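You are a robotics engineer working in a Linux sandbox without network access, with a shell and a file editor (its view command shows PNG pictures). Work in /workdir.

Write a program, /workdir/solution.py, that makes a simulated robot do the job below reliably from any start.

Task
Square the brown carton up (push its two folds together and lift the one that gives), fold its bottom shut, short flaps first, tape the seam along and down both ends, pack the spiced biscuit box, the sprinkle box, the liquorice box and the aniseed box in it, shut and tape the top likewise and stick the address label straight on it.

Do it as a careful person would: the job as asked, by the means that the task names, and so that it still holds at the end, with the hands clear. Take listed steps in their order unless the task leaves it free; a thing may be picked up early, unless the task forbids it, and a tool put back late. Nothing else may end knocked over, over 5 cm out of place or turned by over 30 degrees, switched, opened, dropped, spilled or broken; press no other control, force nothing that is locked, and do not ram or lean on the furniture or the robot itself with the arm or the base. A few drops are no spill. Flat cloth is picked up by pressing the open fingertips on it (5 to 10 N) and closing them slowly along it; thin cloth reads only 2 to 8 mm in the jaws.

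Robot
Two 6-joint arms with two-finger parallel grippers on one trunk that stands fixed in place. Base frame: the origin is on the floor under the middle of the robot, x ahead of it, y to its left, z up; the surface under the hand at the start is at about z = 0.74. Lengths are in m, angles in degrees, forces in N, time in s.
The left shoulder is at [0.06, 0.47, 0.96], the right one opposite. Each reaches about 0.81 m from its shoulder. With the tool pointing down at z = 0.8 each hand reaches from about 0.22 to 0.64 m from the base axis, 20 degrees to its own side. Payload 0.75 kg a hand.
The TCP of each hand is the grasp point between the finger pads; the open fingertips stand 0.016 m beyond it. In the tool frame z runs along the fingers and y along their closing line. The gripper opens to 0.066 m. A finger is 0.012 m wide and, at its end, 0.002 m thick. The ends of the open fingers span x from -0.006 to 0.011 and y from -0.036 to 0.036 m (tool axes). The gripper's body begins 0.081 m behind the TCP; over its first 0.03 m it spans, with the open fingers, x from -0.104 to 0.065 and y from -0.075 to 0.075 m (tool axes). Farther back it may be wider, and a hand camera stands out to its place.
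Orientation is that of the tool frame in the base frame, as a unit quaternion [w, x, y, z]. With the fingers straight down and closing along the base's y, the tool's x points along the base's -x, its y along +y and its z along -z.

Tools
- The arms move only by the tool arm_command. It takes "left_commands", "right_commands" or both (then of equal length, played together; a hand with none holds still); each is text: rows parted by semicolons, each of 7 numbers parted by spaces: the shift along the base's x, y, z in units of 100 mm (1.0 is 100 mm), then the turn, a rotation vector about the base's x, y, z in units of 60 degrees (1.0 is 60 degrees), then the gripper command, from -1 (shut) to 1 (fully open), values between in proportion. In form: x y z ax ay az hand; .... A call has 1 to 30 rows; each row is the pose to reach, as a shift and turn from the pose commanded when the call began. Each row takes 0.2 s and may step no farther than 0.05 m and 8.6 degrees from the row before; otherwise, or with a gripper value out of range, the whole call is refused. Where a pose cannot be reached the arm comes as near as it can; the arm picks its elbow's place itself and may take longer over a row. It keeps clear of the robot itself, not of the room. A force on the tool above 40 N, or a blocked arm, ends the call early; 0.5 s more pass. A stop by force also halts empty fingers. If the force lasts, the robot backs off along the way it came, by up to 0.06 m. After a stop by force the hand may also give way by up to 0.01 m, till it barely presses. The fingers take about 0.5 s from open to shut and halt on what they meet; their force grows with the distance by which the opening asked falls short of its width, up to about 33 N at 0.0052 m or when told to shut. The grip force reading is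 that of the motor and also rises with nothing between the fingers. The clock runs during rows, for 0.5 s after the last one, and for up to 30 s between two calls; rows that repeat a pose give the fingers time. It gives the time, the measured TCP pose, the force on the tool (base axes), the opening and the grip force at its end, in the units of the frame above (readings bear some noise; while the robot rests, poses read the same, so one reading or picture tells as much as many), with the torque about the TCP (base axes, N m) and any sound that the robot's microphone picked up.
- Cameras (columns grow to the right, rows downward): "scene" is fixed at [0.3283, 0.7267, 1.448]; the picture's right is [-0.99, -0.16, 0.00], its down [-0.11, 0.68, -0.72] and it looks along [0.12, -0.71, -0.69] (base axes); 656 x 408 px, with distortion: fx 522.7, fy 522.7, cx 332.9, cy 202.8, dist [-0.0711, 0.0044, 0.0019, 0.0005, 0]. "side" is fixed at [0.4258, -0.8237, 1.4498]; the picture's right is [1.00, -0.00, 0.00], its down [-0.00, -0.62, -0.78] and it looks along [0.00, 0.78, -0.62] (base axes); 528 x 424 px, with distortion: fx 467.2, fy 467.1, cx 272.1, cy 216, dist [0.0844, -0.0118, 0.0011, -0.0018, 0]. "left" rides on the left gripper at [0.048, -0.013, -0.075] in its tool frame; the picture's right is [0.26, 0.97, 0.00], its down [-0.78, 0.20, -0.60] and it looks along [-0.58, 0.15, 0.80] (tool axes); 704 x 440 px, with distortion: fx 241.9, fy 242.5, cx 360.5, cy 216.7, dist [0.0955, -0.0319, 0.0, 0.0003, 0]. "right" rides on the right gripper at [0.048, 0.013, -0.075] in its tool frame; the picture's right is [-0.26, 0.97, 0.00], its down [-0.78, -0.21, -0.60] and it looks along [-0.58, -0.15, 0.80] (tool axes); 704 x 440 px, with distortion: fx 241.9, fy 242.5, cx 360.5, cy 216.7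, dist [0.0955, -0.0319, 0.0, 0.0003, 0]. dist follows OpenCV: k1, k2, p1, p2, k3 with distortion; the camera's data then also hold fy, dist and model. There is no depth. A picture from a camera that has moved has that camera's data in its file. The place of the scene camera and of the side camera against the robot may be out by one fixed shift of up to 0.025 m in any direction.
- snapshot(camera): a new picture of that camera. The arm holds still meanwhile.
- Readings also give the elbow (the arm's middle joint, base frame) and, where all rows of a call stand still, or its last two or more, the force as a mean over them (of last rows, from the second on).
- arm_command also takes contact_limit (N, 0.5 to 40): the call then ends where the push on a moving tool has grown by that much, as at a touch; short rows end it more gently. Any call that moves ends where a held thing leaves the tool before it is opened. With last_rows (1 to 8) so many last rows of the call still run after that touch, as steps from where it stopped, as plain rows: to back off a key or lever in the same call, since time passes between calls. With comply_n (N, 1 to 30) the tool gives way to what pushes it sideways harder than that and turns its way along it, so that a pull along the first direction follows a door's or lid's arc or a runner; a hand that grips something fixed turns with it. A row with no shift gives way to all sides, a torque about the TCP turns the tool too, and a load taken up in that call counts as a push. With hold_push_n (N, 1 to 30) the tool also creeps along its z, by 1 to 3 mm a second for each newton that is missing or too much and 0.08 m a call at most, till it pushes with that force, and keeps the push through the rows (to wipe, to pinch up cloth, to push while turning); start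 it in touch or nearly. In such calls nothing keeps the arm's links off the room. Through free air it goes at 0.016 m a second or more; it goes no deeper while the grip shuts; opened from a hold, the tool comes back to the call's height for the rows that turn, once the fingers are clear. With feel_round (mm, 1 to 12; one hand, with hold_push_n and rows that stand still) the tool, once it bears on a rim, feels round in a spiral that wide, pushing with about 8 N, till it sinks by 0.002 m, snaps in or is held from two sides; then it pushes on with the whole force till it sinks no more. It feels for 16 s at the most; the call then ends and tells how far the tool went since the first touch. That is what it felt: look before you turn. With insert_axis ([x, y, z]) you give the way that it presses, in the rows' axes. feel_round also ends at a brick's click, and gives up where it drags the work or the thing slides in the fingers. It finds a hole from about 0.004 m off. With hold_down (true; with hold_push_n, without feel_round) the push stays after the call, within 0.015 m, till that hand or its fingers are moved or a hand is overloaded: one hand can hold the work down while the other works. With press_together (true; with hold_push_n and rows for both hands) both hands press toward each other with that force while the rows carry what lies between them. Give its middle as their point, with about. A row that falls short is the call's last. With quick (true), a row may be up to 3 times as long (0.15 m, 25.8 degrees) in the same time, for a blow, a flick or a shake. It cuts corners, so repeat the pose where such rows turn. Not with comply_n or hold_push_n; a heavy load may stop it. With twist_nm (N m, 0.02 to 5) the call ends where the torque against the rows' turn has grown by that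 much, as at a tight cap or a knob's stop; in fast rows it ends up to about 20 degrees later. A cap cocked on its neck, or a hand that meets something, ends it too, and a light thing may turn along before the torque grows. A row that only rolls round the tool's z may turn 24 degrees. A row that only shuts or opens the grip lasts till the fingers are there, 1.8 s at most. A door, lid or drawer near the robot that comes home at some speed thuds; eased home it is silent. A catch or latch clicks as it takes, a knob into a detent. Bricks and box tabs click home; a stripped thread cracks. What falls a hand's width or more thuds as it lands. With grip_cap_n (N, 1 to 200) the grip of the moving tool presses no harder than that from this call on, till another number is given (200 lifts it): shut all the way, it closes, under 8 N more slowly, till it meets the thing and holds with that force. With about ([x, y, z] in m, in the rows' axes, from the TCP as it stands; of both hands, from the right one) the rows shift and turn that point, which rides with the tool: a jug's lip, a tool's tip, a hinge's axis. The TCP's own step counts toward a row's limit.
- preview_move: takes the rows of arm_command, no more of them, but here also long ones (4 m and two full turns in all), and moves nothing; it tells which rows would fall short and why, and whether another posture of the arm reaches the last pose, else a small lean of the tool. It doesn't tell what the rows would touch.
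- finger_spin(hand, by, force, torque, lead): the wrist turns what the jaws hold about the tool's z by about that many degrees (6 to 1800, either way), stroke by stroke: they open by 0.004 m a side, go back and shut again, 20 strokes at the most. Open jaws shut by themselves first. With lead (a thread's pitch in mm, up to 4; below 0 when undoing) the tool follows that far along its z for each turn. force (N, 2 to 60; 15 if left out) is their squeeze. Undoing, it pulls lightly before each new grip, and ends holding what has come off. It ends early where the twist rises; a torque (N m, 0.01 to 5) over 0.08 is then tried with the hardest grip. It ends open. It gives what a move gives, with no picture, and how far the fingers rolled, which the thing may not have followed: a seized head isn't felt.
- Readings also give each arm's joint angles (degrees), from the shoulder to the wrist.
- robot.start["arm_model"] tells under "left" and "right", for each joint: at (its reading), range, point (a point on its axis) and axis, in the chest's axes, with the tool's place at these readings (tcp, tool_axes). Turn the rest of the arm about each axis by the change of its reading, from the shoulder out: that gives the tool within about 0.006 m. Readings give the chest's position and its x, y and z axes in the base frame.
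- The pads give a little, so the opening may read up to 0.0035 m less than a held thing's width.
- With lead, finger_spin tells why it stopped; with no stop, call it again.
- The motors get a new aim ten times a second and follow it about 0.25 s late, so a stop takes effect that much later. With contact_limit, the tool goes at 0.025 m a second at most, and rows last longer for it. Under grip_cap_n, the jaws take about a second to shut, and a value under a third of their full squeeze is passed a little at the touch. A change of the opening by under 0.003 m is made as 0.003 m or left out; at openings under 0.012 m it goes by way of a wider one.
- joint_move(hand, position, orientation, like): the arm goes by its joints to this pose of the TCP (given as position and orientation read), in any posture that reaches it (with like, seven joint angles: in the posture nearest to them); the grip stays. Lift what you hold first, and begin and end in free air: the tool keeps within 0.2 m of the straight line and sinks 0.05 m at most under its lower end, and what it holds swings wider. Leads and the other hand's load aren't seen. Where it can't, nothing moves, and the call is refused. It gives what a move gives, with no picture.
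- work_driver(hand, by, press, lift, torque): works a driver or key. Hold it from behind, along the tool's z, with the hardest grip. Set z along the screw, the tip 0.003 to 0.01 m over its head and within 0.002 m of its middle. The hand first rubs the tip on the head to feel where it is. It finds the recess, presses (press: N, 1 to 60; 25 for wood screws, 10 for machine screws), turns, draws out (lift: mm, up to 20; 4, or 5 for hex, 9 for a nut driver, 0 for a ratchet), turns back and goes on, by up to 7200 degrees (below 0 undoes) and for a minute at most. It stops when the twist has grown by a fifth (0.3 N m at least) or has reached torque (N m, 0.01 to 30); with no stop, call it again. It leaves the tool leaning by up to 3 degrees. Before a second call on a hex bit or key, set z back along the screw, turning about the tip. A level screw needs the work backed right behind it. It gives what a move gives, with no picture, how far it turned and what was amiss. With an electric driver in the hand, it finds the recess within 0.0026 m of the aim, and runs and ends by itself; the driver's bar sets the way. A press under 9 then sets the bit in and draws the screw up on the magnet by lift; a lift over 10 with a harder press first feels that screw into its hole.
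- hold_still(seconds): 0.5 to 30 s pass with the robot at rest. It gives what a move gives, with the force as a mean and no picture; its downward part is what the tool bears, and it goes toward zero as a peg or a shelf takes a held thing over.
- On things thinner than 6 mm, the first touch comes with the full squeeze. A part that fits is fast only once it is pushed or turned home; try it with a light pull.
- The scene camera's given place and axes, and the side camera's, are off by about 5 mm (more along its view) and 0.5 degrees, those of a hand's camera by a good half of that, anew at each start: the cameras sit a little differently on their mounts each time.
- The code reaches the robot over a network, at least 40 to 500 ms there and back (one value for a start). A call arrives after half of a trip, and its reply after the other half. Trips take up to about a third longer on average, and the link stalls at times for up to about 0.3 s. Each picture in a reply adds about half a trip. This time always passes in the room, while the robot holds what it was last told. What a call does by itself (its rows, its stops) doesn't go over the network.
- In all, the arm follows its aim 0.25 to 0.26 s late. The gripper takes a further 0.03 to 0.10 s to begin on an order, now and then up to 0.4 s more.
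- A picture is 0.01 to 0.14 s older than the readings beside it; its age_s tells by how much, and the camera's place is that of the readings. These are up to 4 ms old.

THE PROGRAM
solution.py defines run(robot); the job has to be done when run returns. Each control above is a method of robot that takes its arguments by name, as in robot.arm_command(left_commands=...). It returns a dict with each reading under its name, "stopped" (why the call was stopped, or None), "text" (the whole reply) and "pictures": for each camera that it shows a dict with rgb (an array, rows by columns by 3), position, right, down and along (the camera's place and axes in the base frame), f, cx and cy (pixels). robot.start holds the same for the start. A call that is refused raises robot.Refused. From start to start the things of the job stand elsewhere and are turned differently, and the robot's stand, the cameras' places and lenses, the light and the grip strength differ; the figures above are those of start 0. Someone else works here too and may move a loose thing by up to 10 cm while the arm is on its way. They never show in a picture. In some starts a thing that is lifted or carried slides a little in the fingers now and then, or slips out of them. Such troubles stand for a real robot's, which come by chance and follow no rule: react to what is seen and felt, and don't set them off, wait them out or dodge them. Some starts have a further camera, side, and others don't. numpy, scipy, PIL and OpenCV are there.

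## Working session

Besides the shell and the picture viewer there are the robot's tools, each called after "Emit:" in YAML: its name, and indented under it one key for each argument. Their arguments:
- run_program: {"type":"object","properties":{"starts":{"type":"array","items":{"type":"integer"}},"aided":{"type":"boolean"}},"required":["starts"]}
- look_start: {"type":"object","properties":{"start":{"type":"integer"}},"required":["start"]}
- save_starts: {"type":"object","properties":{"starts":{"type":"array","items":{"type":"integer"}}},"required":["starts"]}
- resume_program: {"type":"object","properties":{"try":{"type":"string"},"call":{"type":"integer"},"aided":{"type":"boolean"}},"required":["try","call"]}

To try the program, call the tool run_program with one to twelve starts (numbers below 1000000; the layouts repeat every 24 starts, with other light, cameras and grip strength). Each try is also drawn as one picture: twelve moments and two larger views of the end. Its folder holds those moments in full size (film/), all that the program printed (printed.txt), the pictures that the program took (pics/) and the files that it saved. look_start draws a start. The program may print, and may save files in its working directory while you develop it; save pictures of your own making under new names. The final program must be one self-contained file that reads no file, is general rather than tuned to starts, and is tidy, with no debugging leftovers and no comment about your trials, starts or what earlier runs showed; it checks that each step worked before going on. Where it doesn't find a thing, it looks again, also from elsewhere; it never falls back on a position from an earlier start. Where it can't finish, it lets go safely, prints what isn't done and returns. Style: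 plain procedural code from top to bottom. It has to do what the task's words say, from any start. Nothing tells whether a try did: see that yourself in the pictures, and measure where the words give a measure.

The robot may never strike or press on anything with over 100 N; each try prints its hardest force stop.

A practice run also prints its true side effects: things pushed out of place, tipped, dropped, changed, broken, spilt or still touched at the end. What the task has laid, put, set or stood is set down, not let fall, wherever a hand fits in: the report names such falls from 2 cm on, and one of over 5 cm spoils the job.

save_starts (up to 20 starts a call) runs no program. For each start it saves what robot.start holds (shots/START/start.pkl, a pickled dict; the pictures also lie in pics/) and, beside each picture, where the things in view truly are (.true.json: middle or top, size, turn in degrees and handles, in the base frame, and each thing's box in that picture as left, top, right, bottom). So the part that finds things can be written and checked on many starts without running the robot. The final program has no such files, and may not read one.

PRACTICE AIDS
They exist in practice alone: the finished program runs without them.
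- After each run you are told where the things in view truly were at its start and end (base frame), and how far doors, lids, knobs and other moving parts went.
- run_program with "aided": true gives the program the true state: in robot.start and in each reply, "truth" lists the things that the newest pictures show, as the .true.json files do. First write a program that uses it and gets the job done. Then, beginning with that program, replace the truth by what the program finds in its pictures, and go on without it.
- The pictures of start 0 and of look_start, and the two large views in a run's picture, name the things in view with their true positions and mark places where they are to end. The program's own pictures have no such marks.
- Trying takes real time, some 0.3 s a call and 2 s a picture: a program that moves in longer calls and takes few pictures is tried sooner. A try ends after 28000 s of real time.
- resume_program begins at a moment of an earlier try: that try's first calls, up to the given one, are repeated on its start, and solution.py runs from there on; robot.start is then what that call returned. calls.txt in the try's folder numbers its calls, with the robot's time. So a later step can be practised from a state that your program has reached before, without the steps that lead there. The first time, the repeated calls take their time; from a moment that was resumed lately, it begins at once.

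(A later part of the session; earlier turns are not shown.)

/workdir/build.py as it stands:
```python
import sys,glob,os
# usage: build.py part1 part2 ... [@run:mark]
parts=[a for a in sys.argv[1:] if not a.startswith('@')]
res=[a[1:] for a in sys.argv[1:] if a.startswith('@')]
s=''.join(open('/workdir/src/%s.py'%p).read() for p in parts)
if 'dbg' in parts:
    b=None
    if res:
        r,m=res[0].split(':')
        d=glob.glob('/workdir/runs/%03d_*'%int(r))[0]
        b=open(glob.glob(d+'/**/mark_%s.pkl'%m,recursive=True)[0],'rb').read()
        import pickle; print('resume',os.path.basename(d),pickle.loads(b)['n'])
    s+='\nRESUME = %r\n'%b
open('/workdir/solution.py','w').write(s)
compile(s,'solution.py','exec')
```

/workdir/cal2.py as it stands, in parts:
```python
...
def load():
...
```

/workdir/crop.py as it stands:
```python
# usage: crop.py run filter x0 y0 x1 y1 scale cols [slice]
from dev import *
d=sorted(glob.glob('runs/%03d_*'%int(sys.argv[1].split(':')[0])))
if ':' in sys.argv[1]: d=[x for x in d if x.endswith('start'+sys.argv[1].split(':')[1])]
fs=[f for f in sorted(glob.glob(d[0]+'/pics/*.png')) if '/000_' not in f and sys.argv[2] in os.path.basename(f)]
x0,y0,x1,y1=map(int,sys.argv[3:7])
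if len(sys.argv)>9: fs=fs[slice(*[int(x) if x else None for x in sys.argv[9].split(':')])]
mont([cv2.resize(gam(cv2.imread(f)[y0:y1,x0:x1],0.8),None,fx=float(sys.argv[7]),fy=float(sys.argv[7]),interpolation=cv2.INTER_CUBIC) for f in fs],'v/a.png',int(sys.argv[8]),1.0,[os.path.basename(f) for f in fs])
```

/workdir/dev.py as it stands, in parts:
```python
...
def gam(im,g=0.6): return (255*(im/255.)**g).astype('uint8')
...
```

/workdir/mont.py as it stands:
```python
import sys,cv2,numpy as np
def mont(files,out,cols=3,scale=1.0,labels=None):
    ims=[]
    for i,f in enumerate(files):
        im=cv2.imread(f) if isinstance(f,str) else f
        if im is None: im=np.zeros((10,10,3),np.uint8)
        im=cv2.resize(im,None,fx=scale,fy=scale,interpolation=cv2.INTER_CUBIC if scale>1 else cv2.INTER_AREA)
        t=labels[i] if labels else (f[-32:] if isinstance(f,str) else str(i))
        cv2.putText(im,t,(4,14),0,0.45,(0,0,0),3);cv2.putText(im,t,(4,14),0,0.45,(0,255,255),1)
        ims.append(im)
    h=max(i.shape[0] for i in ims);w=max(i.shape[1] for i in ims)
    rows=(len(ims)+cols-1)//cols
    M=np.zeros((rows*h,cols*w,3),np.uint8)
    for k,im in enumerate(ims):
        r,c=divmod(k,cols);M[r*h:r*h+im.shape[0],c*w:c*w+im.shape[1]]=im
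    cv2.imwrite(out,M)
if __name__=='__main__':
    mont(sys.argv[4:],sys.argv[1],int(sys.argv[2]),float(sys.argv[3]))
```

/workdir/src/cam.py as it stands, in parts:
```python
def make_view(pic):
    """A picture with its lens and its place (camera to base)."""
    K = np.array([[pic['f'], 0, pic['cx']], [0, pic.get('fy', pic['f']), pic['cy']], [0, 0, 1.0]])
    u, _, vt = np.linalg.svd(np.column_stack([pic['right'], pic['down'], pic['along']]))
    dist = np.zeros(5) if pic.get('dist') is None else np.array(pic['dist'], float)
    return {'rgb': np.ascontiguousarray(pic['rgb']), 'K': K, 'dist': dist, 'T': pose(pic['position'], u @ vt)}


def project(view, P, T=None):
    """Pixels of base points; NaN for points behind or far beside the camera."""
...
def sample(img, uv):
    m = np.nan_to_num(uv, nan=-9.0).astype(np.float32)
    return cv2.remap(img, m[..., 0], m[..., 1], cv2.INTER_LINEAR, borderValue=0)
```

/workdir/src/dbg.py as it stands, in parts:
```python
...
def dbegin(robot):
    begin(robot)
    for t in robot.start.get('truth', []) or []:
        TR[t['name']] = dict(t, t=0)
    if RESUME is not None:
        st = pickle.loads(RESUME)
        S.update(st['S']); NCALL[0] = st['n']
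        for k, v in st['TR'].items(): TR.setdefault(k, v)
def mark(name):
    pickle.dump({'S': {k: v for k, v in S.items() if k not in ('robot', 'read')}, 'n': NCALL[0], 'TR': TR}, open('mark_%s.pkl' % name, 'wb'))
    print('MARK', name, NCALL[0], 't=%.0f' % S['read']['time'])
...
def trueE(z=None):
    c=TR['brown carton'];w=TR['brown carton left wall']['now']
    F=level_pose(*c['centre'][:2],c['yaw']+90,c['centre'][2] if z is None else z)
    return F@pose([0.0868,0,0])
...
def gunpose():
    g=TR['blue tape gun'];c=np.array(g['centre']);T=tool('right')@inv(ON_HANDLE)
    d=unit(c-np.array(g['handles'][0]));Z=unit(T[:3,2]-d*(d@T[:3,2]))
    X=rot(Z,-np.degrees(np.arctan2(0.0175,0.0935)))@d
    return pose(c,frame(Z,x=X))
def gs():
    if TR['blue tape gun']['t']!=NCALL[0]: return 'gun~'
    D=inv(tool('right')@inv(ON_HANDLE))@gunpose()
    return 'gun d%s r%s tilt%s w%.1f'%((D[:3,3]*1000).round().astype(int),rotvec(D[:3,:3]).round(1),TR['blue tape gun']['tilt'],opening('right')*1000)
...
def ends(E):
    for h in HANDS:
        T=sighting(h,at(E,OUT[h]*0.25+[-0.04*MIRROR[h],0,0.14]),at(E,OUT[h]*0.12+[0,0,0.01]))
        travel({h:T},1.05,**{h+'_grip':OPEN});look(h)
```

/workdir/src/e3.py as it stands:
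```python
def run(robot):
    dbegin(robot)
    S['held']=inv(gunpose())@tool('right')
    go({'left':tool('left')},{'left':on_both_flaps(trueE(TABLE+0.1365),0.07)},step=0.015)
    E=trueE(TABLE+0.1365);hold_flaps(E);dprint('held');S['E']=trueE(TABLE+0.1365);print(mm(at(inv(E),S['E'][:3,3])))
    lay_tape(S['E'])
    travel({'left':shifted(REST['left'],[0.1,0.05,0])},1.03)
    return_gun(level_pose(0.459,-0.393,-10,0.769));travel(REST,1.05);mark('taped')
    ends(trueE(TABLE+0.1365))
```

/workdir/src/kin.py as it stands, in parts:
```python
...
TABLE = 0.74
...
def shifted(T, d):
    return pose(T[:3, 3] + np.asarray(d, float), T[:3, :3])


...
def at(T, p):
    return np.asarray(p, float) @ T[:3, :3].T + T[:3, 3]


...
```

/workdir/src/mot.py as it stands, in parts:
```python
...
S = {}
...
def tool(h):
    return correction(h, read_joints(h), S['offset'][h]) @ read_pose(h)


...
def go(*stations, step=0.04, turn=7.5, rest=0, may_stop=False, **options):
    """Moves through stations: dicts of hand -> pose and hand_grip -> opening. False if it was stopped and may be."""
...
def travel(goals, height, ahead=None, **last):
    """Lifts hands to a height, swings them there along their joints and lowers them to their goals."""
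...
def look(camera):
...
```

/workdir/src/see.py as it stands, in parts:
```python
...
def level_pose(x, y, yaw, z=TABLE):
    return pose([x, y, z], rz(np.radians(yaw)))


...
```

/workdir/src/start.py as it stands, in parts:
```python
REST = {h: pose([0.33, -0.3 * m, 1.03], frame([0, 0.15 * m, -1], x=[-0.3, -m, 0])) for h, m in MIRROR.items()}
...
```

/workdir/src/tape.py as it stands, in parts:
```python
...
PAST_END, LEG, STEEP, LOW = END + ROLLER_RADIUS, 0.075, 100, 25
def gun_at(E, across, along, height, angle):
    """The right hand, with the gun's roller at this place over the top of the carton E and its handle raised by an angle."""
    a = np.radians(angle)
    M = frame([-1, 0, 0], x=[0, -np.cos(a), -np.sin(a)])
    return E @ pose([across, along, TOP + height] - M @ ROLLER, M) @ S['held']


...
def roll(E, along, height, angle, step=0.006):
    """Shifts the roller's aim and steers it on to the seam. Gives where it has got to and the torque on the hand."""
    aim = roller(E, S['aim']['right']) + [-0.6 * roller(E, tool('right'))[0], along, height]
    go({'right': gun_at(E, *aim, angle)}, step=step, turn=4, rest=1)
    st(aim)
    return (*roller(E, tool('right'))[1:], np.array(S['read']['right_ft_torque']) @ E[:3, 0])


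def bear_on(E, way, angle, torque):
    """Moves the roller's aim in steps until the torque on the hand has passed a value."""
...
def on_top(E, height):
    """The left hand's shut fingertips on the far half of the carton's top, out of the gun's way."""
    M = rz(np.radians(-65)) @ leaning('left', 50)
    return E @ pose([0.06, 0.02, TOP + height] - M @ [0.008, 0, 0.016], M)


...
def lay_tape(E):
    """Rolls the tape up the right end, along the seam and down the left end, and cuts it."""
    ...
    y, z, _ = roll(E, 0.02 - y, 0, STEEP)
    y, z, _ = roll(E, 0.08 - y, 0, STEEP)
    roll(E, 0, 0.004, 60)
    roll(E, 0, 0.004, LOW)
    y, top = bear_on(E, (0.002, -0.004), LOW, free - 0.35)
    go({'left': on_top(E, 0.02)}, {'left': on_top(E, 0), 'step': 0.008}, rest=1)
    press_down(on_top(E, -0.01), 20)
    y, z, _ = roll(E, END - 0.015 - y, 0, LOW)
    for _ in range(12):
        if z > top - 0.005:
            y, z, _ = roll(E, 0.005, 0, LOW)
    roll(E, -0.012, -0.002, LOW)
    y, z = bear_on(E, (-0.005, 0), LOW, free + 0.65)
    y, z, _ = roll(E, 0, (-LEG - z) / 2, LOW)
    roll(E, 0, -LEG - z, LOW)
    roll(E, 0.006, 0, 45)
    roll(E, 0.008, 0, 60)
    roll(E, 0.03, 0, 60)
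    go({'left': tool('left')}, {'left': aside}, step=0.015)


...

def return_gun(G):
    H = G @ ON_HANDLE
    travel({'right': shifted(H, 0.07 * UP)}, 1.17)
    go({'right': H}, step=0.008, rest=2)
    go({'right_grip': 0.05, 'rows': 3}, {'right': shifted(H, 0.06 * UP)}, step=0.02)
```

```bash
cd /workdir && python3 - <<'E'
s=open('src/tape.py').read()
old=s[s.index("    for _ in range(12):\n        if z > top - 0.005"):s.index("    y, z = bear_on(E, (-0.005, 0)")]
new='''    top = before = z
    for _ in range(14):
        if z > top - 0.014:
            before, (y, z, _) = z, roll(E, 0.004, min(z - before, 0), LOW)
    roll(E, -0.01, 0, LOW)
'''
s=s.replace(old,new)
open('src/tape.py','w').write(s)
s=open('src/e3.py').read()
s=s.replace("    lay_tape(S['E'])\n","    print(gs());G0=gun_at(S['E'],0,-0.16,0.03,95);lay_tape(S['E']);print(gs())\n")
s=s.replace("    return_gun(","    travel({'right':G0},1.12);print(gs())\n    return_gun(")
open('src/e3.py','w').write(s)
E
python3 build.py kin cam mot see dbg start sq stand flap turn tape e3 @64:gun
```

```text
resume 064_start18 123
```

Emit:
resume_program:
  try: "064_start18"
  call: 123
  aided: true

```text
start 18: the program ran to its end; ended at 421 s after 71 calls; force stops 0; side effects: none; picture: runs/075_start18/film.png
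truly, at the start (base frame, m): brown carton middle [0.45, 0.035, 0.742], turned -90.0 degrees; spiced biscuit box middle [0.371, 0.256, 0.76], turned 163.0 degrees; brown carton inside top [0.405, 0.035, 0.828], turned -90.0 degrees; sprinkle box middle [0.468, 0.392, 0.76], turned 17.0 degrees; liquorice box middle [0.609, 0.355, 0.755], turned 0.0 degrees; aniseed box middle [0.637, 0.107, 0.756], turned -41.0 degrees; address label middle [0.665, -0.32, 0.815], turned -90.0 degrees; brown carton front bottom flap middle [0.356, 0.035, 0.742], turned to 0.0 degrees (shut 90.0, open 0.0); brown carton back bottom flap middle [0.356, -0.135, 0.752], turned to 0.0 degrees (shut 90.0, open 0.0); brown carton left bottom flap middle [0.36, 0.07, 0.749], turned to 0.0 degrees (shut 90.0, open 0.0); brown carton right bottom flap middle [0.36, -0.17, 0.745], turned to -0.0 degrees (shut 90.0, open 0.0); brown carton back wall middle [0.45, -0.135, 0.752], turned to 178.0 degrees (shut 90.0, open 0.0); brown carton left wall middle [0.45, 0.07, 0.749], turned to 2.0 degrees (shut 90.0, open 0.0); brown carton right wall middle [0.45, -0.17, 0.745], turned to 2.0 degrees (shut 90.0, open 0.0); brown carton left top flap middle [0.54, 0.07, 0.749], turned to 0.0 degrees (shut 90.0, open 0.0); brown carton front top flap middle [0.544, 0.035, 0.742], turned to 0.0 degrees (shut 90.0, open 0.0)
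truly, at the end (base frame, m): brown carton middle [0.452, -0.263, 0.876], turned -44.0 degrees; spiced biscuit box middle [0.371, 0.256, 0.76], turned 163.0 degrees; brown carton inside top [0.512, -0.201, 0.921], turned -44.0 degrees; sprinkle box middle [0.468, 0.392, 0.76], turned 17.0 degrees; liquorice box middle [0.609, 0.355, 0.755], turned 0.0 degrees; aniseed box middle [0.639, 0.107, 0.756], turned -42.0 degrees; address label middle [0.665, -0.32, 0.815], turned -90.0 degrees; brown carton right wall middle [0.6, -0.286, 0.876], turned to 89.8 degrees (shut 90.0, open 0.0); brown carton left bottom flap middle [0.456, -0.147, 0.923], turned to 90.0 degrees (shut 90.0, open 0.0); brown carton left wall middle [0.425, -0.116, 0.876], turned to 89.8 degrees (shut 90.0, open 0.0); brown carton right bottom flap middle [0.569, -0.256, 0.923], turned to 90.0 degrees (shut 90.0, open 0.0); brown carton front bottom flap middle [0.482, -0.232, 0.927], turned to 90.2 degrees (shut 90.0, open 0.0); brown carton back bottom flap middle [0.543, -0.17, 0.927], turned to 90.3 degrees (shut 90.0, open 0.0); brown carton right top flap middle [0.6, -0.286, 0.787], turned to 0.6 degrees (shut 90.0, open 0.0); brown carton left top flap middle [0.425, -0.116, 0.787], turned to -0.0 degrees (shut 90.0, open 0.0); label feeder middle [0.691, -0.32, 0.777], turned -90.0 degrees
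truly, parts that move: brown carton front bottom flap turns from 90 (shut) to 0 (open) degrees: 0 at the start, 0 to 90.3 on the way, 90.2 at the end; brown carton back bottom flap turns from 90 (shut) to 0 (open) degrees: 0 at the start, 0 to 90.3 on the way, 90.3 at the end; brown carton left bottom flap turns from 90 (shut) to 0 (open) degrees: 0 at the start, 0 to 90 on the way, 90 at the end; brown carton right bottom flap turns from 90 (shut) to 0 (open) degrees: -0 at the start, -0 to 90 on the way, 90 at the end; brown carton back wall turns from 90 (shut) to 0 (open) degrees: 178 at the start, 89.8 to 178 on the way, 90.2 at the end; brown carton left wall turns from 90 (shut) to 0 (open) degrees: 2 at the start, 2 to 90.2 on the way, 89.8 at the end; brown carton right wall turns from 90 (shut) to 0 (open) degrees: 2 at the start, 2 to 90.2 on the way, 89.8 at the end; brown carton left top flap turns from 90 (shut) to 0 (open) degrees: 0 at the start, 0 to 0 on the way, -0 at the end
held C[0.336, -0.168, 0.876] y-44 t90 w90 L90 R90 F90 B90 F[-1  2 17][-2  0 -5]
-1 -1 0
gun d[ 3  1 -7] r[-2.4 12.5  0.5] tilt102 w22.0
2 -146 -70 | -4 -146 -77 | -5 -146 -78 | 0 0 |F-5 M-0.07 
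4 -148 -68 | -1 -147 -74 | -0 -146 -74 | 0 0 |F-6 M-0.00 
5 -128 -68 | -2 -139 -78 | -2 -139 -78 | 0 0 |F-4 M-0.27 
6 -123 -68 | -1 -138 -78 | -0 -138 -79 | 0 0 |F-3 M-0.40 
7 -118 -68 | -1 -137 -79 | -0 -139 -80 | 0 0 |F-3 M-0.54 
7 -113 -68 | -1 -135 -79 | -0 -139 -81 | 0 0 |F-2 M-0.64 
8 -113 4 | 0 -133 -8 | 1 -138 -10 | 0 0 |F-9 M-0.67 rip
8 -114 11 | 1 -132 1 | 1 -137 -2 | 0 0 |F-6 M-0.43 
7 -115 18 | 0 -122 11 | -1 -124 9 | 0 0 |F-8 M-0.10 rip
7 -116 25 | 1 -120 19 | 1 -123 16 | 0 0 |F-8 M-0.04 
6 -108 25 | 3 -108 14 | 2 -110 13 | 0 0 |F-1 M0.06 
5 -108 17 | 3 -106 12 | 2 -106 11 | 0 0 |F1 M0.12 
3 -106 13 | 3 -105 11 | 3 -106 10 | 0 0 |F2 M0.21 
1 -104 9 | 2 -103 11 | 3 -104 10 | 0 0 |F4 M0.30 
-1 -102 5 | 2 -102 11 | 1 -103 10 | 0 0 |F5 M0.36 
-2 -39 5 | 2 -40 10 | 1 -38 10 | 0 0 |F4 M0.34 rip, rip
-2 21 5 | -1 19 10 | -0 21 10 | 0 0 |F4 M0.34 rip, rip
-2 82 5 | 0 80 10 | 1 82 10 | 0 0 |F2 M0.39 rip, rip
-2 82 9 | -3 81 11 | -9 83 11 | 1 -1 |F-3 M0.01 
-0 82 13 | -3 80 9 | -13 81 13 | 1 -1 |F-3 M0.05 rip
1 84 9 | -2 81 9 | -11 82 12 | 1 -1 |F-2 M-0.19 
3 86 5 | -0 82 9 | -11 83 12 | 1 -1 |F1 M-0.47 rip
2 112 5 | 1 106 8 | -8 107 12 | 1 -1 |F-1 M-0.35 rip
2 116 5 | 0 111 8 | -10 112 11 | 1 -1 |F-1 M-0.30 
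2 120 5 | -1 117 7 | -11 118 11 | 1 -1 |F-2 M-0.37 
2 124 4 | -0 127 2 | -11 127 6 | 1 -1 |F-3 M0.10 
2 128 -1 | -2 133 -8 | -12 134 -5 | 1 -1 |F-4 M0.29 
3 118 -1 | -2 132 -19 | -11 133 -17 | 1 -1 |F-4 M0.44 rip
5 113 -1 | -2 130 -19 | -11 133 -21 | 1 -1 |F-4 M0.66 rip
6 113 -29 | 0 130 -42 | -9 134 -43 | 1 -1 |F-2 M0.72 rip
6 113 -63 | 1 130 -71 | -7 133 -72 | 1 -1 |F-1 M0.52 
5 119 -63 | 0 131 -75 | -8 137 -76 | 1 -1 |F-4 M0.25 
5 127 -63 | 1 147 -69 | -6 153 -69 | 1 -1 |F-1 M0.37 
5 157 -63 | 0 158 -69 | -6 163 -69 | 1 -1 |F-6 M0.18 
gun d[ 3  1 -6] r[-1.6  9.5 -1.7] tilt88 w22.0
gun d[ 5  0 -7] r[-2.  12.2 -2.2] tilt89 w22.3
  heard 184 snap, rip
  heard 185 snap
MARK taped 189 t=407
```

```bash
cd /workdir && tail -22 runs/075_start18/calls.txt | tr '\n' ';'; cat sh.py | head -30; python3 sh.py 75 2 1 own -2:
```

```text
173 360.6 s arm_command;174 362.0 s arm_command;175 363.4 s arm_command;176 364.7 s arm_command;177 366.7 s arm_command;178 368.9 s arm_command;179 372.0 s arm_command;180 374.6 s arm_command;181 376.8 s arm_command;182 379.4 s arm_command;183 382.8 s arm_command;184 387.0 s arm_command;185 393.8 s arm_command;186 395.8 s arm_command;187 398.8 s arm_command;188 401.0 s arm_command;189 406.6 s arm_command;190 410.6 s arm_command;191 410.9 s snapshot;192 417.8 s arm_command;193 420.4 s arm_command;194 420.7 s snapshot;# usage: sh.py run cols scale [index list or camera filter]
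from dev import *
d=sorted(glob.glob('runs/%03d_*'%int(sys.argv[1].split(':')[0])))
if ':' in sys.argv[1]: d=[x for x in d if x.endswith('start'+sys.argv[1].split(':')[1])]
d=d[0]
fs=[f for f in sorted(glob.glob(d+'/pics/*.png')) if '/000_' not in f]
sel=sys.argv[4:]
if sel and sel[0]=='film': fs=sorted(glob.glob(d+'/film/*.png'));sel=sel[1:]
if sel and sel[0]=='own': fs=sorted(glob.glob(d+'/*.png')+glob.glob(d+'/*.jpg'));fs=[f for f in fs if 'film' not in f];sel=sel[1:]
if sel and not sel[0].lstrip('-').replace(':','').replace('-','').isdigit(): fs=[f for f in fs if sel[0] in os.path.basename(f)];sel=sel[1:]
if sel:
    o=[]
    for s in sel:
        if ':' in s: o+=fs[slice(*[int(x) if x else None for x in s.split(':')])]
        else: o.append(fs[int(s)])
    fs=o
print(len(fs))
mont([gam(cv2.imread(f),0.75) for f in fs],'v/a.png',int(sys.argv[2]),float(sys.argv[3]),[os.path.basename(f) for f in fs])
0Traceback (most recent call last):
  File "/workdir/sh.py", line 18, in <module>
    mont([gam(cv2.imread(f),0.75) for f in fs],'v/a.png',int(sys.argv[2]),float(sys.argv[3]),[os.path.basename(f) for f in fs])
    ~~~~^^^^^^^^^^^^^^^^^^^^^^^^^^^^^^^^^^^^^^^^^^^^^^^^^^^^^^^^^^^^^^^^^^^^^^^^^^^^^^^^^^^^^^^^^^^^^^^^^^^^^^^^^^^^^^^^^^^^^^^
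  File "/workdir/mont.py", line 11, in mont
    h=max(i.shape[0] for i in ims);w=max(i.shape[1] for i in ims)
ValueError: max() iterable argument is empty
```

View /workdir/v/a.png

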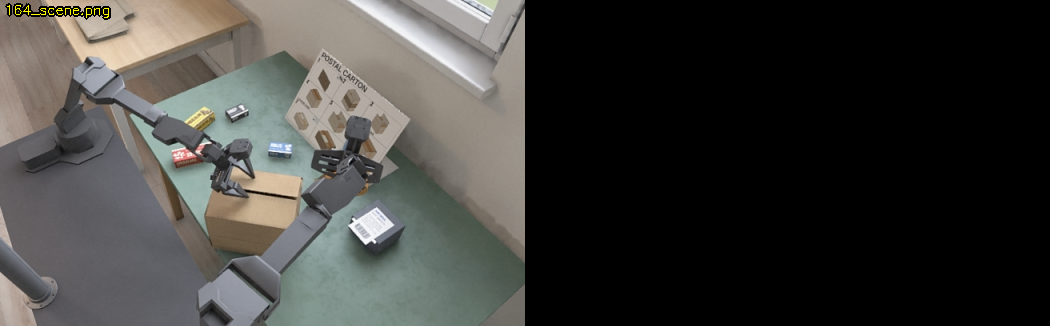

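View /workdir/runs/075_start18/film.png

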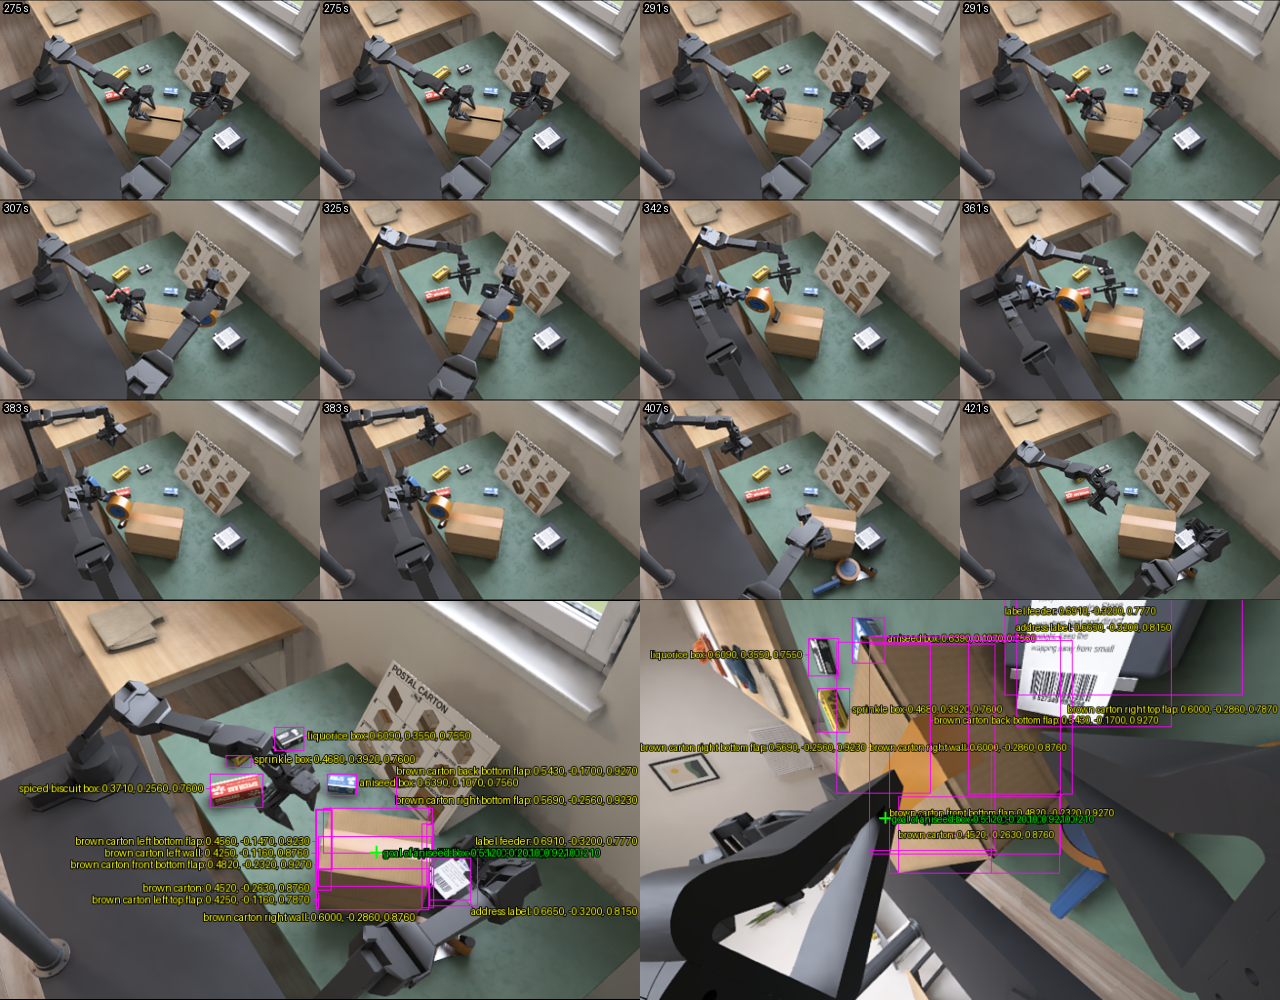

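```bash
cd /workdir && grep -n "snap" runs/0[67]*/printed.txt | cut -c1-170 | tail -30; ls runs/075_start18/film runs/075_start18/pics; python3 sh.py 75 2 1.0 -2:; python3 - <<'E'
import cv2,glob,numpy as np
f=sorted(glob.glob('/workdir/runs/075_start18/film/*.png'))
a=cv2.imread(f[9]);print(a.shape)
a=cv2.resize(a[130:330,170:420],None,fx=4,fy=4,interpolation=cv2.INTER_CUBIC)
cv2.imwrite('/workdir/v/b.png',a)
E
```

```text
runs/066_start18/printed.txt:15:  TEXT 164 heard: snap
runs/068_start18/printed.txt:11:  TEXT 148 heard: snap, rip
runs/070_start18/printed.txt:13:  TEXT 143 heard: rip, snap, rip
runs/070_start18/printed.txt:14:[-1 -6 -7] [1 2 6] [386. -96.] -44.0 F[-2  0 19][0 2 3] [0.3 0.1 0. ] rip, snap, rip
runs/071_start18/printed.txt:25:7 128 -48 | rd 3 139 -59 | tr -5 139 -58 | 2 6 | F-2 M0.2 snap
runs/075_start18/printed.txt:40:  heard 184 snap, rip
runs/075_start18/printed.txt:41:  heard 185 snap
runs/075_start18/film:
00_275s.png
01_275s.png
02_291s.png
03_291s.png
04_307s.png
05_325s.png
06_342s.png
07_361s.png
08_383s.png
09_383s.png
10_407s.png
11_421s.png

runs/075_start18/pics:
164_scene.json
164_scene.png
239_left.json
239_left.png
242_right.json
242_right.png
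2
(400, 640, 3)
```

View /workdir/v/a.png

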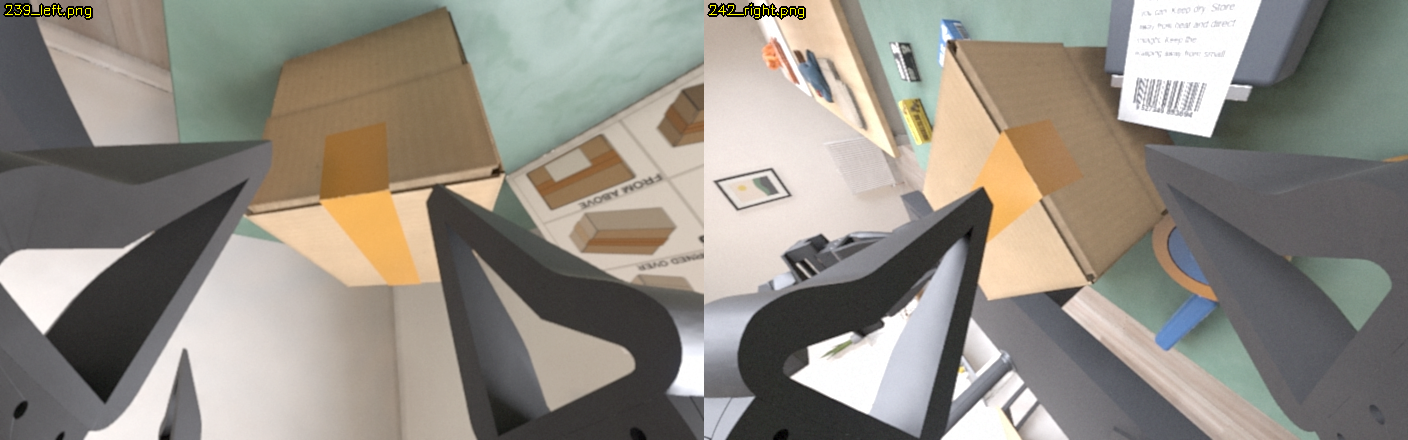

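View /workdir/v/b.png

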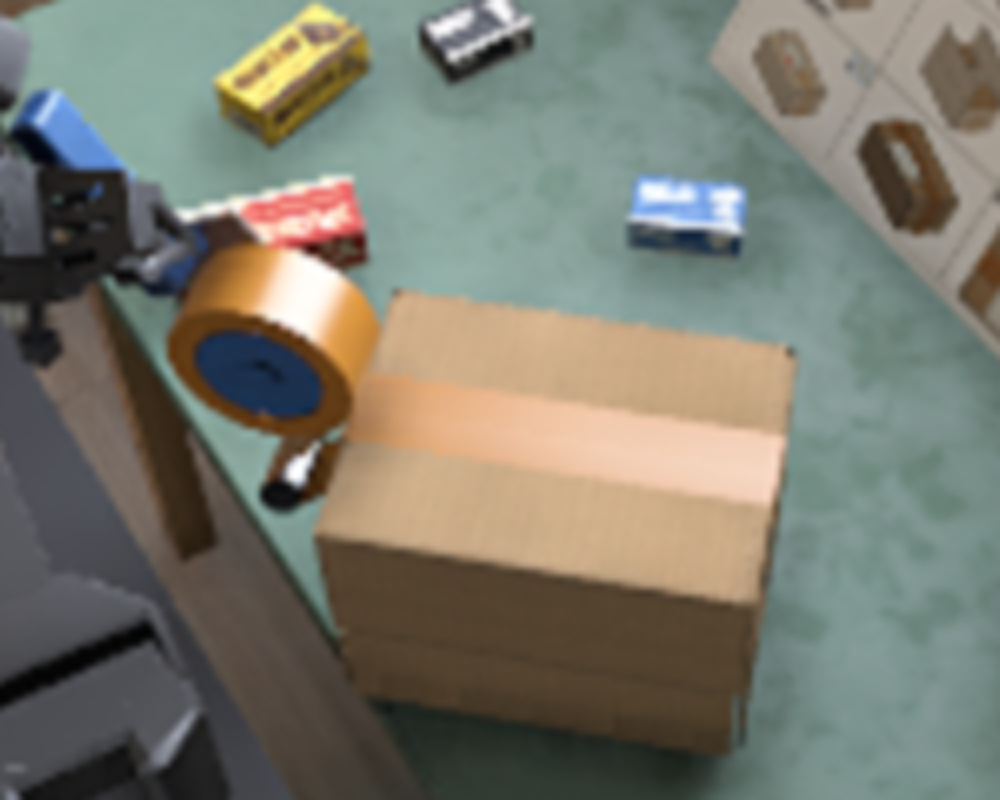

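```bash
cd /workdir && cat > src/e3.py <<'E'
def gang(E):
    X=gunpose()[:3,0];return np.degrees(np.arctan2(-X[2],-X@E[:3,1]))
def run(robot):
    dbegin(robot)
    E=S['E']
    for a in range(29,66,4):
        roll(E,0.0015,0,a);print('   a',a,'true %.0f'%gang(E))
    look('scene')
    for k in range(7):
        roll(E,0.015,0.004,65)
    look('scene');look('side')
E
python3 build.py kin cam mot see dbg start sq stand flap turn tape e3 @72:down
```

```text
resume 072_start18 160
```

Emit:
resume_program:
  try: "072_start18"
  call: 160
  aided: true

```text
start 18: the program ran to its end; ended at 371 s after 20 calls; force stops 0; side effects: parcel back bottom is still touched; parcel gun is still touched; picture: runs/076_start18/film.png
truly, at the start (base frame, m): brown carton middle [0.45, 0.035, 0.742], turned -90.0 degrees; spiced biscuit box middle [0.371, 0.256, 0.76], turned 163.0 degrees; brown carton inside top [0.405, 0.035, 0.828], turned -90.0 degrees; sprinkle box middle [0.468, 0.392, 0.76], turned 17.0 degrees; liquorice box middle [0.609, 0.355, 0.755], turned 0.0 degrees; aniseed box middle [0.637, 0.107, 0.756], turned -41.0 degrees; address label middle [0.665, -0.32, 0.815], turned -90.0 degrees; brown carton front bottom flap middle [0.356, 0.035, 0.742], turned to 0.0 degrees (shut 90.0, open 0.0); brown carton back bottom flap middle [0.356, -0.135, 0.752], turned to 0.0 degrees (shut 90.0, open 0.0); brown carton left bottom flap middle [0.36, 0.07, 0.749], turned to 0.0 degrees (shut 90.0, open 0.0); brown carton right bottom flap middle [0.36, -0.17, 0.745], turned to -0.0 degrees (shut 90.0, open 0.0); brown carton back wall middle [0.45, -0.135, 0.752], turned to 178.0 degrees (shut 90.0, open 0.0); brown carton left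 wall middle [0.45, 0.07, 0.749], turned to 2.0 degrees (shut 90.0, open 0.0); brown carton right wall middle [0.45, -0.17, 0.745], turned to 2.0 degrees (shut 90.0, open 0.0); brown carton left top flap middle [0.54, 0.07, 0.749], turned to 0.0 degrees (shut 90.0, open 0.0); brown carton front top flap middle [0.544, 0.035, 0.742], turned to 0.0 degrees (shut 90.0, open 0.0)
truly, at the end (base frame, m): brown carton middle [0.323, -0.153, 0.876], turned -44.0 degrees; spiced biscuit box middle [0.371, 0.256, 0.76], turned 163.0 degrees; brown carton inside top [0.383, -0.091, 0.921], turned -44.0 degrees; sprinkle box middle [0.468, 0.392, 0.76], turned 17.0 degrees; liquorice box middle [0.609, 0.355, 0.755], turned 0.0 degrees; aniseed box middle [0.639, 0.107, 0.756], turned -42.0 degrees; address label middle [0.665, -0.32, 0.815], turned -90.0 degrees; brown carton back bottom flap middle [0.414, -0.06, 0.927], turned to 90.3 degrees (shut 90.0, open 0.0); blue tape gun middle [0.214, 0.073, 1.044], turned -46.0 degrees; brown carton back wall middle [0.444, -0.029, 0.876], turned to 90.2 degrees (shut 90.0, open 0.0); brown carton left bottom flap middle [0.327, -0.036, 0.923], turned to 90.0 degrees (shut 90.0, open 0.0); brown carton front bottom flap middle [0.353, -0.123, 0.927], turned to 90.2 degrees (shut 90.0, open 0.0); brown carton right bottom flap middle [0.44, -0.146, 0.923], turned to 90.0 degrees (shut 90.0, open 0.0); brown carton left wall middle [0.296, -0.006, 0.876], turned to 89.8 degrees (shut 90.0, open 0.0); brown carton back top flap middle [0.444, -0.03, 0.783], turned to 1.3 degrees (shut 90.0, open 0.0); brown carton right wall middle [0.471, -0.176, 0.876], turned to 89.8 degrees (shut 90.0, open 0.0)
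truly, parts that move: brown carton front bottom flap turns from 90 (shut) to 0 (open) degrees: 0 at the start, 0 to 90.3 on the way, 90.2 at the end; brown carton back bottom flap turns from 90 (shut) to 0 (open) degrees: 0 at the start, 0 to 90.3 on the way, 90.3 at the end; brown carton left bottom flap turns from 90 (shut) to 0 (open) degrees: 0 at the start, 0 to 90 on the way, 90 at the end; brown carton right bottom flap turns from 90 (shut) to 0 (open) degrees: -0 at the start, -0 to 90 on the way, 90 at the end; brown carton back wall turns from 90 (shut) to 0 (open) degrees: 178 at the start, 90.2 to 178 on the way, 90.2 at the end; brown carton left wall turns from 90 (shut) to 0 (open) degrees: 2 at the start, 2 to 89.8 on the way, 89.8 at the end; brown carton right wall turns from 90 (shut) to 0 (open) degrees: 2 at the start, 2 to 89.8 on the way, 89.8 at the end; brown carton left top flap turns from 90 (shut) to 0 (open) degrees: 0 at the start, 0 to 0 on the way, 0 at the end
6 105 -55 | 0 125 -72 | -6 133 -85 | 2 6 |F-5 M0.75 
   a 29 true 36
6 106 -55 | -1 124 -72 | -5 134 -85 | 2 6 |F-5 M0.65 
   a 33 true 41
7 108 -55 | 1 123 -71 | -2 133 -83 | 2 6 |F-5 M0.52 
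   a 37 true 44
6 109 -55 | -0 125 -67 | -4 137 -78 | 2 6 |F-4 M0.29 
   a 41 true 48
6 111 -55 | 0 129 -65 | -2 142 -75 | 2 6 |F-2 M0.33 
   a 45 true 53
6 112 -55 | -0 132 -64 | -4 144 -72 | 2 6 |F-1 M0.37 
   a 49 true 56
6 114 -55 | 1 135 -61 | -3 148 -68 | 2 6 |F-1 M0.31 
   a 53 true 60
5 115 -55 | 1 139 -60 | -3 152 -66 | 2 6 |F0 M0.40 
   a 57 true 65
5 117 -55 | 1 142 -59 | -4 156 -63 | 2 6 |F1 M0.47 
   a 61 true 68
5 118 -55 | 0 144 -56 | -4 160 -59 | 2 6 |F1 M0.52 
   a 65 true 73
4 133 -51 | -0 141 -54 | -3 157 -57 | 2 6 |F-3 M0.36 
4 148 -47 | -1 148 -52 | -3 160 -56 | 2 6 |F-6 M0.15 
5 163 -43 | 0 161 -48 | -1 174 -52 | 2 6 |F-6 M0.19 
5 178 -39 | -0 176 -45 | -0 190 -48 | 2 6 |F-6 M0.18 
5 193 -35 | 0 191 -42 | 0 206 -45 | 2 6 |F-7 M0.17 
5 208 -31 | 1 207 -37 | 2 221 -41 | 2 6 |F-7 M0.13 snap
5 223 -27 | -2 222 -33 | -0 236 -37 | 2 6 |F-8 M0.21
```

```bash
cd /workdir && ls runs/076_start18/pics; python3 crop.py 76 scene 200 130 420 330 3 2; cat runs/071_start18/printed.txt | tail -12 | cut -c1-120
```

```text
220_scene.json
220_scene.png
228_scene.json
228_scene.png
229_side.json
229_side.png
0 140 -3 | rd -3 142 -10 | tr -12 139 -8 | 2 6 | F-8 M0.3 
2 128 -7 | rd -4 138 -23 | tr -13 133 -20 | 2 6 | F-2 M0.4 
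4 116 -11 | rd -3 135 -28 | tr -11 134 -28 | 2 6 | F-3 M0.6 
6 116 -48 | rd -2 134 -61 | tr -9 134 -62 | 2 6 | F-3 M0.8 
MARK down 159 t=340
7 128 -48 | rd 3 139 -59 | tr -5 139 -58 | 2 6 | F-2 M0.2 snap
6 138 -48 | rd 2 149 -57 | tr -6 149 -56 | 2 6 | F-1 M0.2 
5 150 -54 | rd -1 152 -60 | tr -8 153 -59 | 2 6 | F-6 M0.2 
5 162 -60 | rd -0 163 -66 | tr -6 165 -66 | 2 6 | F-5 M0.2 
6 174 -66 | rd 0 174 -71 | tr -6 173 -71 | 2 6 | F-5 M0.3 
5 186 -72 | rd 3 188 -77 | tr -4 188 -77 | 2 6 | F-3 M0.2 
MARK taped 173 t=375
```

View /workdir/v/a.png

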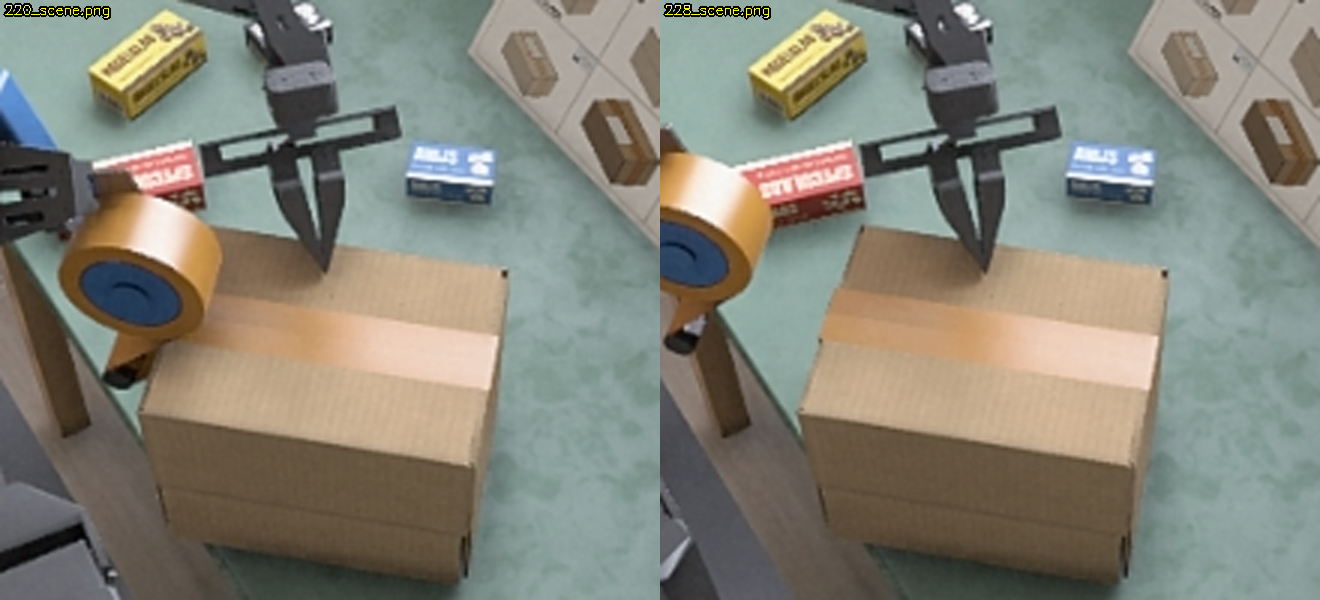

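```bash
cd /workdir && cat > src/e3.py <<'E'
def gang(E):
    X=gunpose()[:3,0];return np.degrees(np.arctan2(-X[2],-X@E[:3,1]))
def run(robot):
    dbegin(robot)
    E=S['E']
    roll(E,0.008,0,25)
    roll(E,0.0,0.014,30)
    for a in range(34,60,5):
        roll(E,0.0,0,a);print('   a',a,'true %.0f'%gang(E))
    for k in range(4):
        roll(E,0.03,0.004,55)
    go({'left':tool('left')},{'left':shifted(on_top(E,0.05),0.03*E[:3,0]+0.03*E[:3,1])})
    travel({'left':shifted(REST['left'],[0.1,0.05,0])},1.03)
    return_gun(level_pose(0.459,-0.393,-10,0.769));travel(REST,1.05);mark('taped')
    ends(trueE(TABLE+0.1365))
E
python3 build.py kin cam mot see dbg start sq stand flap turn tape e3 @72:down
```

```text
resume 072_start18 160
```

Emit:
resume_program:
  try: "072_start18"
  call: 160
  aided: true

```text
start 18: the program ran to its end; ended at 399 s after 23 calls; force stops 0; side effects: none; picture: runs/077_start18/film.png
truly, at the start (base frame, m): brown carton middle [0.45, 0.035, 0.742], turned -90.0 degrees; spiced biscuit box middle [0.371, 0.256, 0.76], turned 163.0 degrees; brown carton inside top [0.405, 0.035, 0.828], turned -90.0 degrees; sprinkle box middle [0.468, 0.392, 0.76], turned 17.0 degrees; liquorice box middle [0.609, 0.355, 0.755], turned 0.0 degrees; aniseed box middle [0.637, 0.107, 0.756], turned -41.0 degrees; address label middle [0.665, -0.32, 0.815], turned -90.0 degrees; brown carton front bottom flap middle [0.356, 0.035, 0.742], turned to 0.0 degrees (shut 90.0, open 0.0); brown carton back bottom flap middle [0.356, -0.135, 0.752], turned to 0.0 degrees (shut 90.0, open 0.0); brown carton left bottom flap middle [0.36, 0.07, 0.749], turned to 0.0 degrees (shut 90.0, open 0.0); brown carton right bottom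 flap middle [0.36, -0.17, 0.745], turned to -0.0 degrees (shut 90.0, open 0.0); brown carton back wall middle [0.45, -0.135, 0.752], turned to 178.0 degrees (shut 90.0, open 0.0); brown carton left wall middle [0.45, 0.07, 0.749], turned to 2.0 degrees (shut 90.0, open 0.0); brown carton right wall middle [0.45, -0.17, 0.745], turned to 2.0 degrees (shut 90.0, open 0.0); brown carton left top flap middle [0.54, 0.07, 0.749], turned to 0.0 degrees (shut 90.0, open 0.0); brown carton front top flap middle [0.544, 0.035, 0.742], turned to 0.0 degrees (shut 90.0, open 0.0)
truly, at the end (base frame, m): brown carton middle [0.323, -0.153, 0.876], turned -44.0 degrees; spiced biscuit box middle [0.371, 0.256, 0.76], turned 163.0 degrees; brown carton inside top [0.383, -0.091, 0.921], turned -44.0 degrees; sprinkle box middle [0.468, 0.392, 0.76], turned 17.0 degrees; liquorice box middle [0.609, 0.355, 0.755], turned 0.0 degrees; aniseed box middle [0.639, 0.107, 0.756], turned -42.0 degrees; address label middle [0.665, -0.32, 0.815], turned -90.0 degrees; brown carton left wall middle [0.296, -0.006, 0.876], turned to 89.8 degrees (shut 90.0, open 0.0); brown carton right bottom flap middle [0.44, -0.146, 0.923], turned to 90.0 degrees (shut 90.0, open 0.0); brown carton left bottom flap middle [0.327, -0.036, 0.923], turned to 90.0 degrees (shut 90.0, open 0.0); brown carton right wall middle [0.471, -0.176, 0.876], turned to 89.8 degrees (shut 90.0, open 0.0); brown carton front bottom flap middle [0.353, -0.123, 0.927], turned to 90.2 degrees (shut 90.0, open 0.0); brown carton back bottom flap middle [0.414, -0.06, 0.927], turned to 90.3 degrees (shut 90.0, open 0.0); brown carton left top flap middle [0.296, -0.006, 0.787], turned to -0.0 degrees (shut 90.0, open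 0.0); brown carton right top flap middle [0.471, -0.176, 0.787], turned to 0.0 degrees (shut 90.0, open 0.0); brown carton back wall middle [0.444, -0.029, 0.876], turned to 90.2 degrees (shut 90.0, open 0.0)
truly, parts that move: brown carton front bottom flap turns from 90 (shut) to 0 (open) degrees: 0 at the start, 0 to 90.3 on the way, 90.2 at the end; brown carton back bottom flap turns from 90 (shut) to 0 (open) degrees: 0 at the start, 0 to 90.3 on the way, 90.3 at the end; brown carton left bottom flap turns from 90 (shut) to 0 (open) degrees: 0 at the start, 0 to 90 on the way, 90 at the end; brown carton right bottom flap turns from 90 (shut) to 0 (open) degrees: -0 at the start, -0 to 90 on the way, 90 at the end; brown carton back wall turns from 90 (shut) to 0 (open) degrees: 178 at the start, 90.2 to 178 on the way, 90.2 at the end; brown carton left wall turns from 90 (shut) to 0 (open) degrees: 2 at the start, 2 to 89.8 on the way, 89.8 at the end; brown carton right wall turns from 90 (shut) to 0 (open) degrees: 2 at the start, 2 to 89.8 on the way, 89.8 at the end; brown carton left top flap turns from 90 (shut) to 0 (open) degrees: 0 at the start, 0 to 0 on the way, -0 at the end
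6 111 -55 | 1 126 -64 | -5 134 -78 | 2 6 |F-4 M0.60 
6 111 -41 | -0 125 -58 | -7 133 -72 | 2 6 |F-5 M0.54 
6 111 -41 | -0 124 -58 | -5 133 -70 | 2 6 |F-5 M0.53 
   a 34 true 41
6 111 -41 | 0 123 -57 | -4 134 -68 | 2 6 |F-4 M0.44 
   a 39 true 46
6 111 -41 | 0 124 -55 | -5 136 -65 | 2 6 |F-3 M0.36 snap
   a 44 true 51
6 111 -41 | 2 126 -51 | -3 137 -60 | 2 6 |F-2 M0.33 
   a 49 true 56
5 111 -41 | -0 128 -49 | -4 140 -56 | 2 6 |F-1 M0.27 
   a 54 true 61
5 111 -41 | -0 131 -48 | -5 145 -54 | 2 6 |F-0 M0.42 
   a 59 true 66
5 141 -37 | -0 141 -43 | -3 154 -49 | 2 6 |F-4 M0.31 
5 171 -33 | -0 172 -39 | -3 184 -46 | 2 6 |F-6 M0.21 
5 201 -29 | 1 201 -35 | -1 214 -41 | 2 6 |F-7 M0.24 
4 231 -25 | -1 229 -48 | -2 242 -54 | 2 6 |F-3 M0.07 
MARK taped 179 t=390
```

```bash
cd /workdir && cat > leg.py <<'E'
# leg.py run cx cy yaw z : rectified end walls from the last two hand pictures
PARTS='kin cam mot see'.split()
import sys,glob,json,pickle
exec(''.join(open('/workdir/src/%s.py'%p).read() for p in PARTS))
from dev import loadview,gam
d=glob.glob('runs/%03d_*'%int(sys.argv[1]))[0]
E=level_pose(*map(float,sys.argv[2:6]))
fs=sorted(glob.glob(d+'/pics/*.png'))[-2:]
out=[]
for f in fs:
    j=json.load(open(f[:-4]+'.json'));j['rgb']=cv2.imread(f);v=make_view(j)
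    s=1 if 'left' in f else -1
    X,Z=np.meshgrid(np.arange(-0.12,0.12,0.0005),np.arange(0.09,-0.09,-0.0005))
    im=sample(v['rgb'],project(v,at(E,np.stack([X,np.full(X.shape,s*0.1235),Z],-1))))
    for k in range(0,360,20): cv2.line(im,(0,k),(12,k),(255,255,255))
    out.append(im)
cv2.imwrite('v/a.png',gam(np.hstack(out),0.7))
E
python3 leg.py 77 0.383 -0.091 46 0.8765
```

```text
(no output)
```

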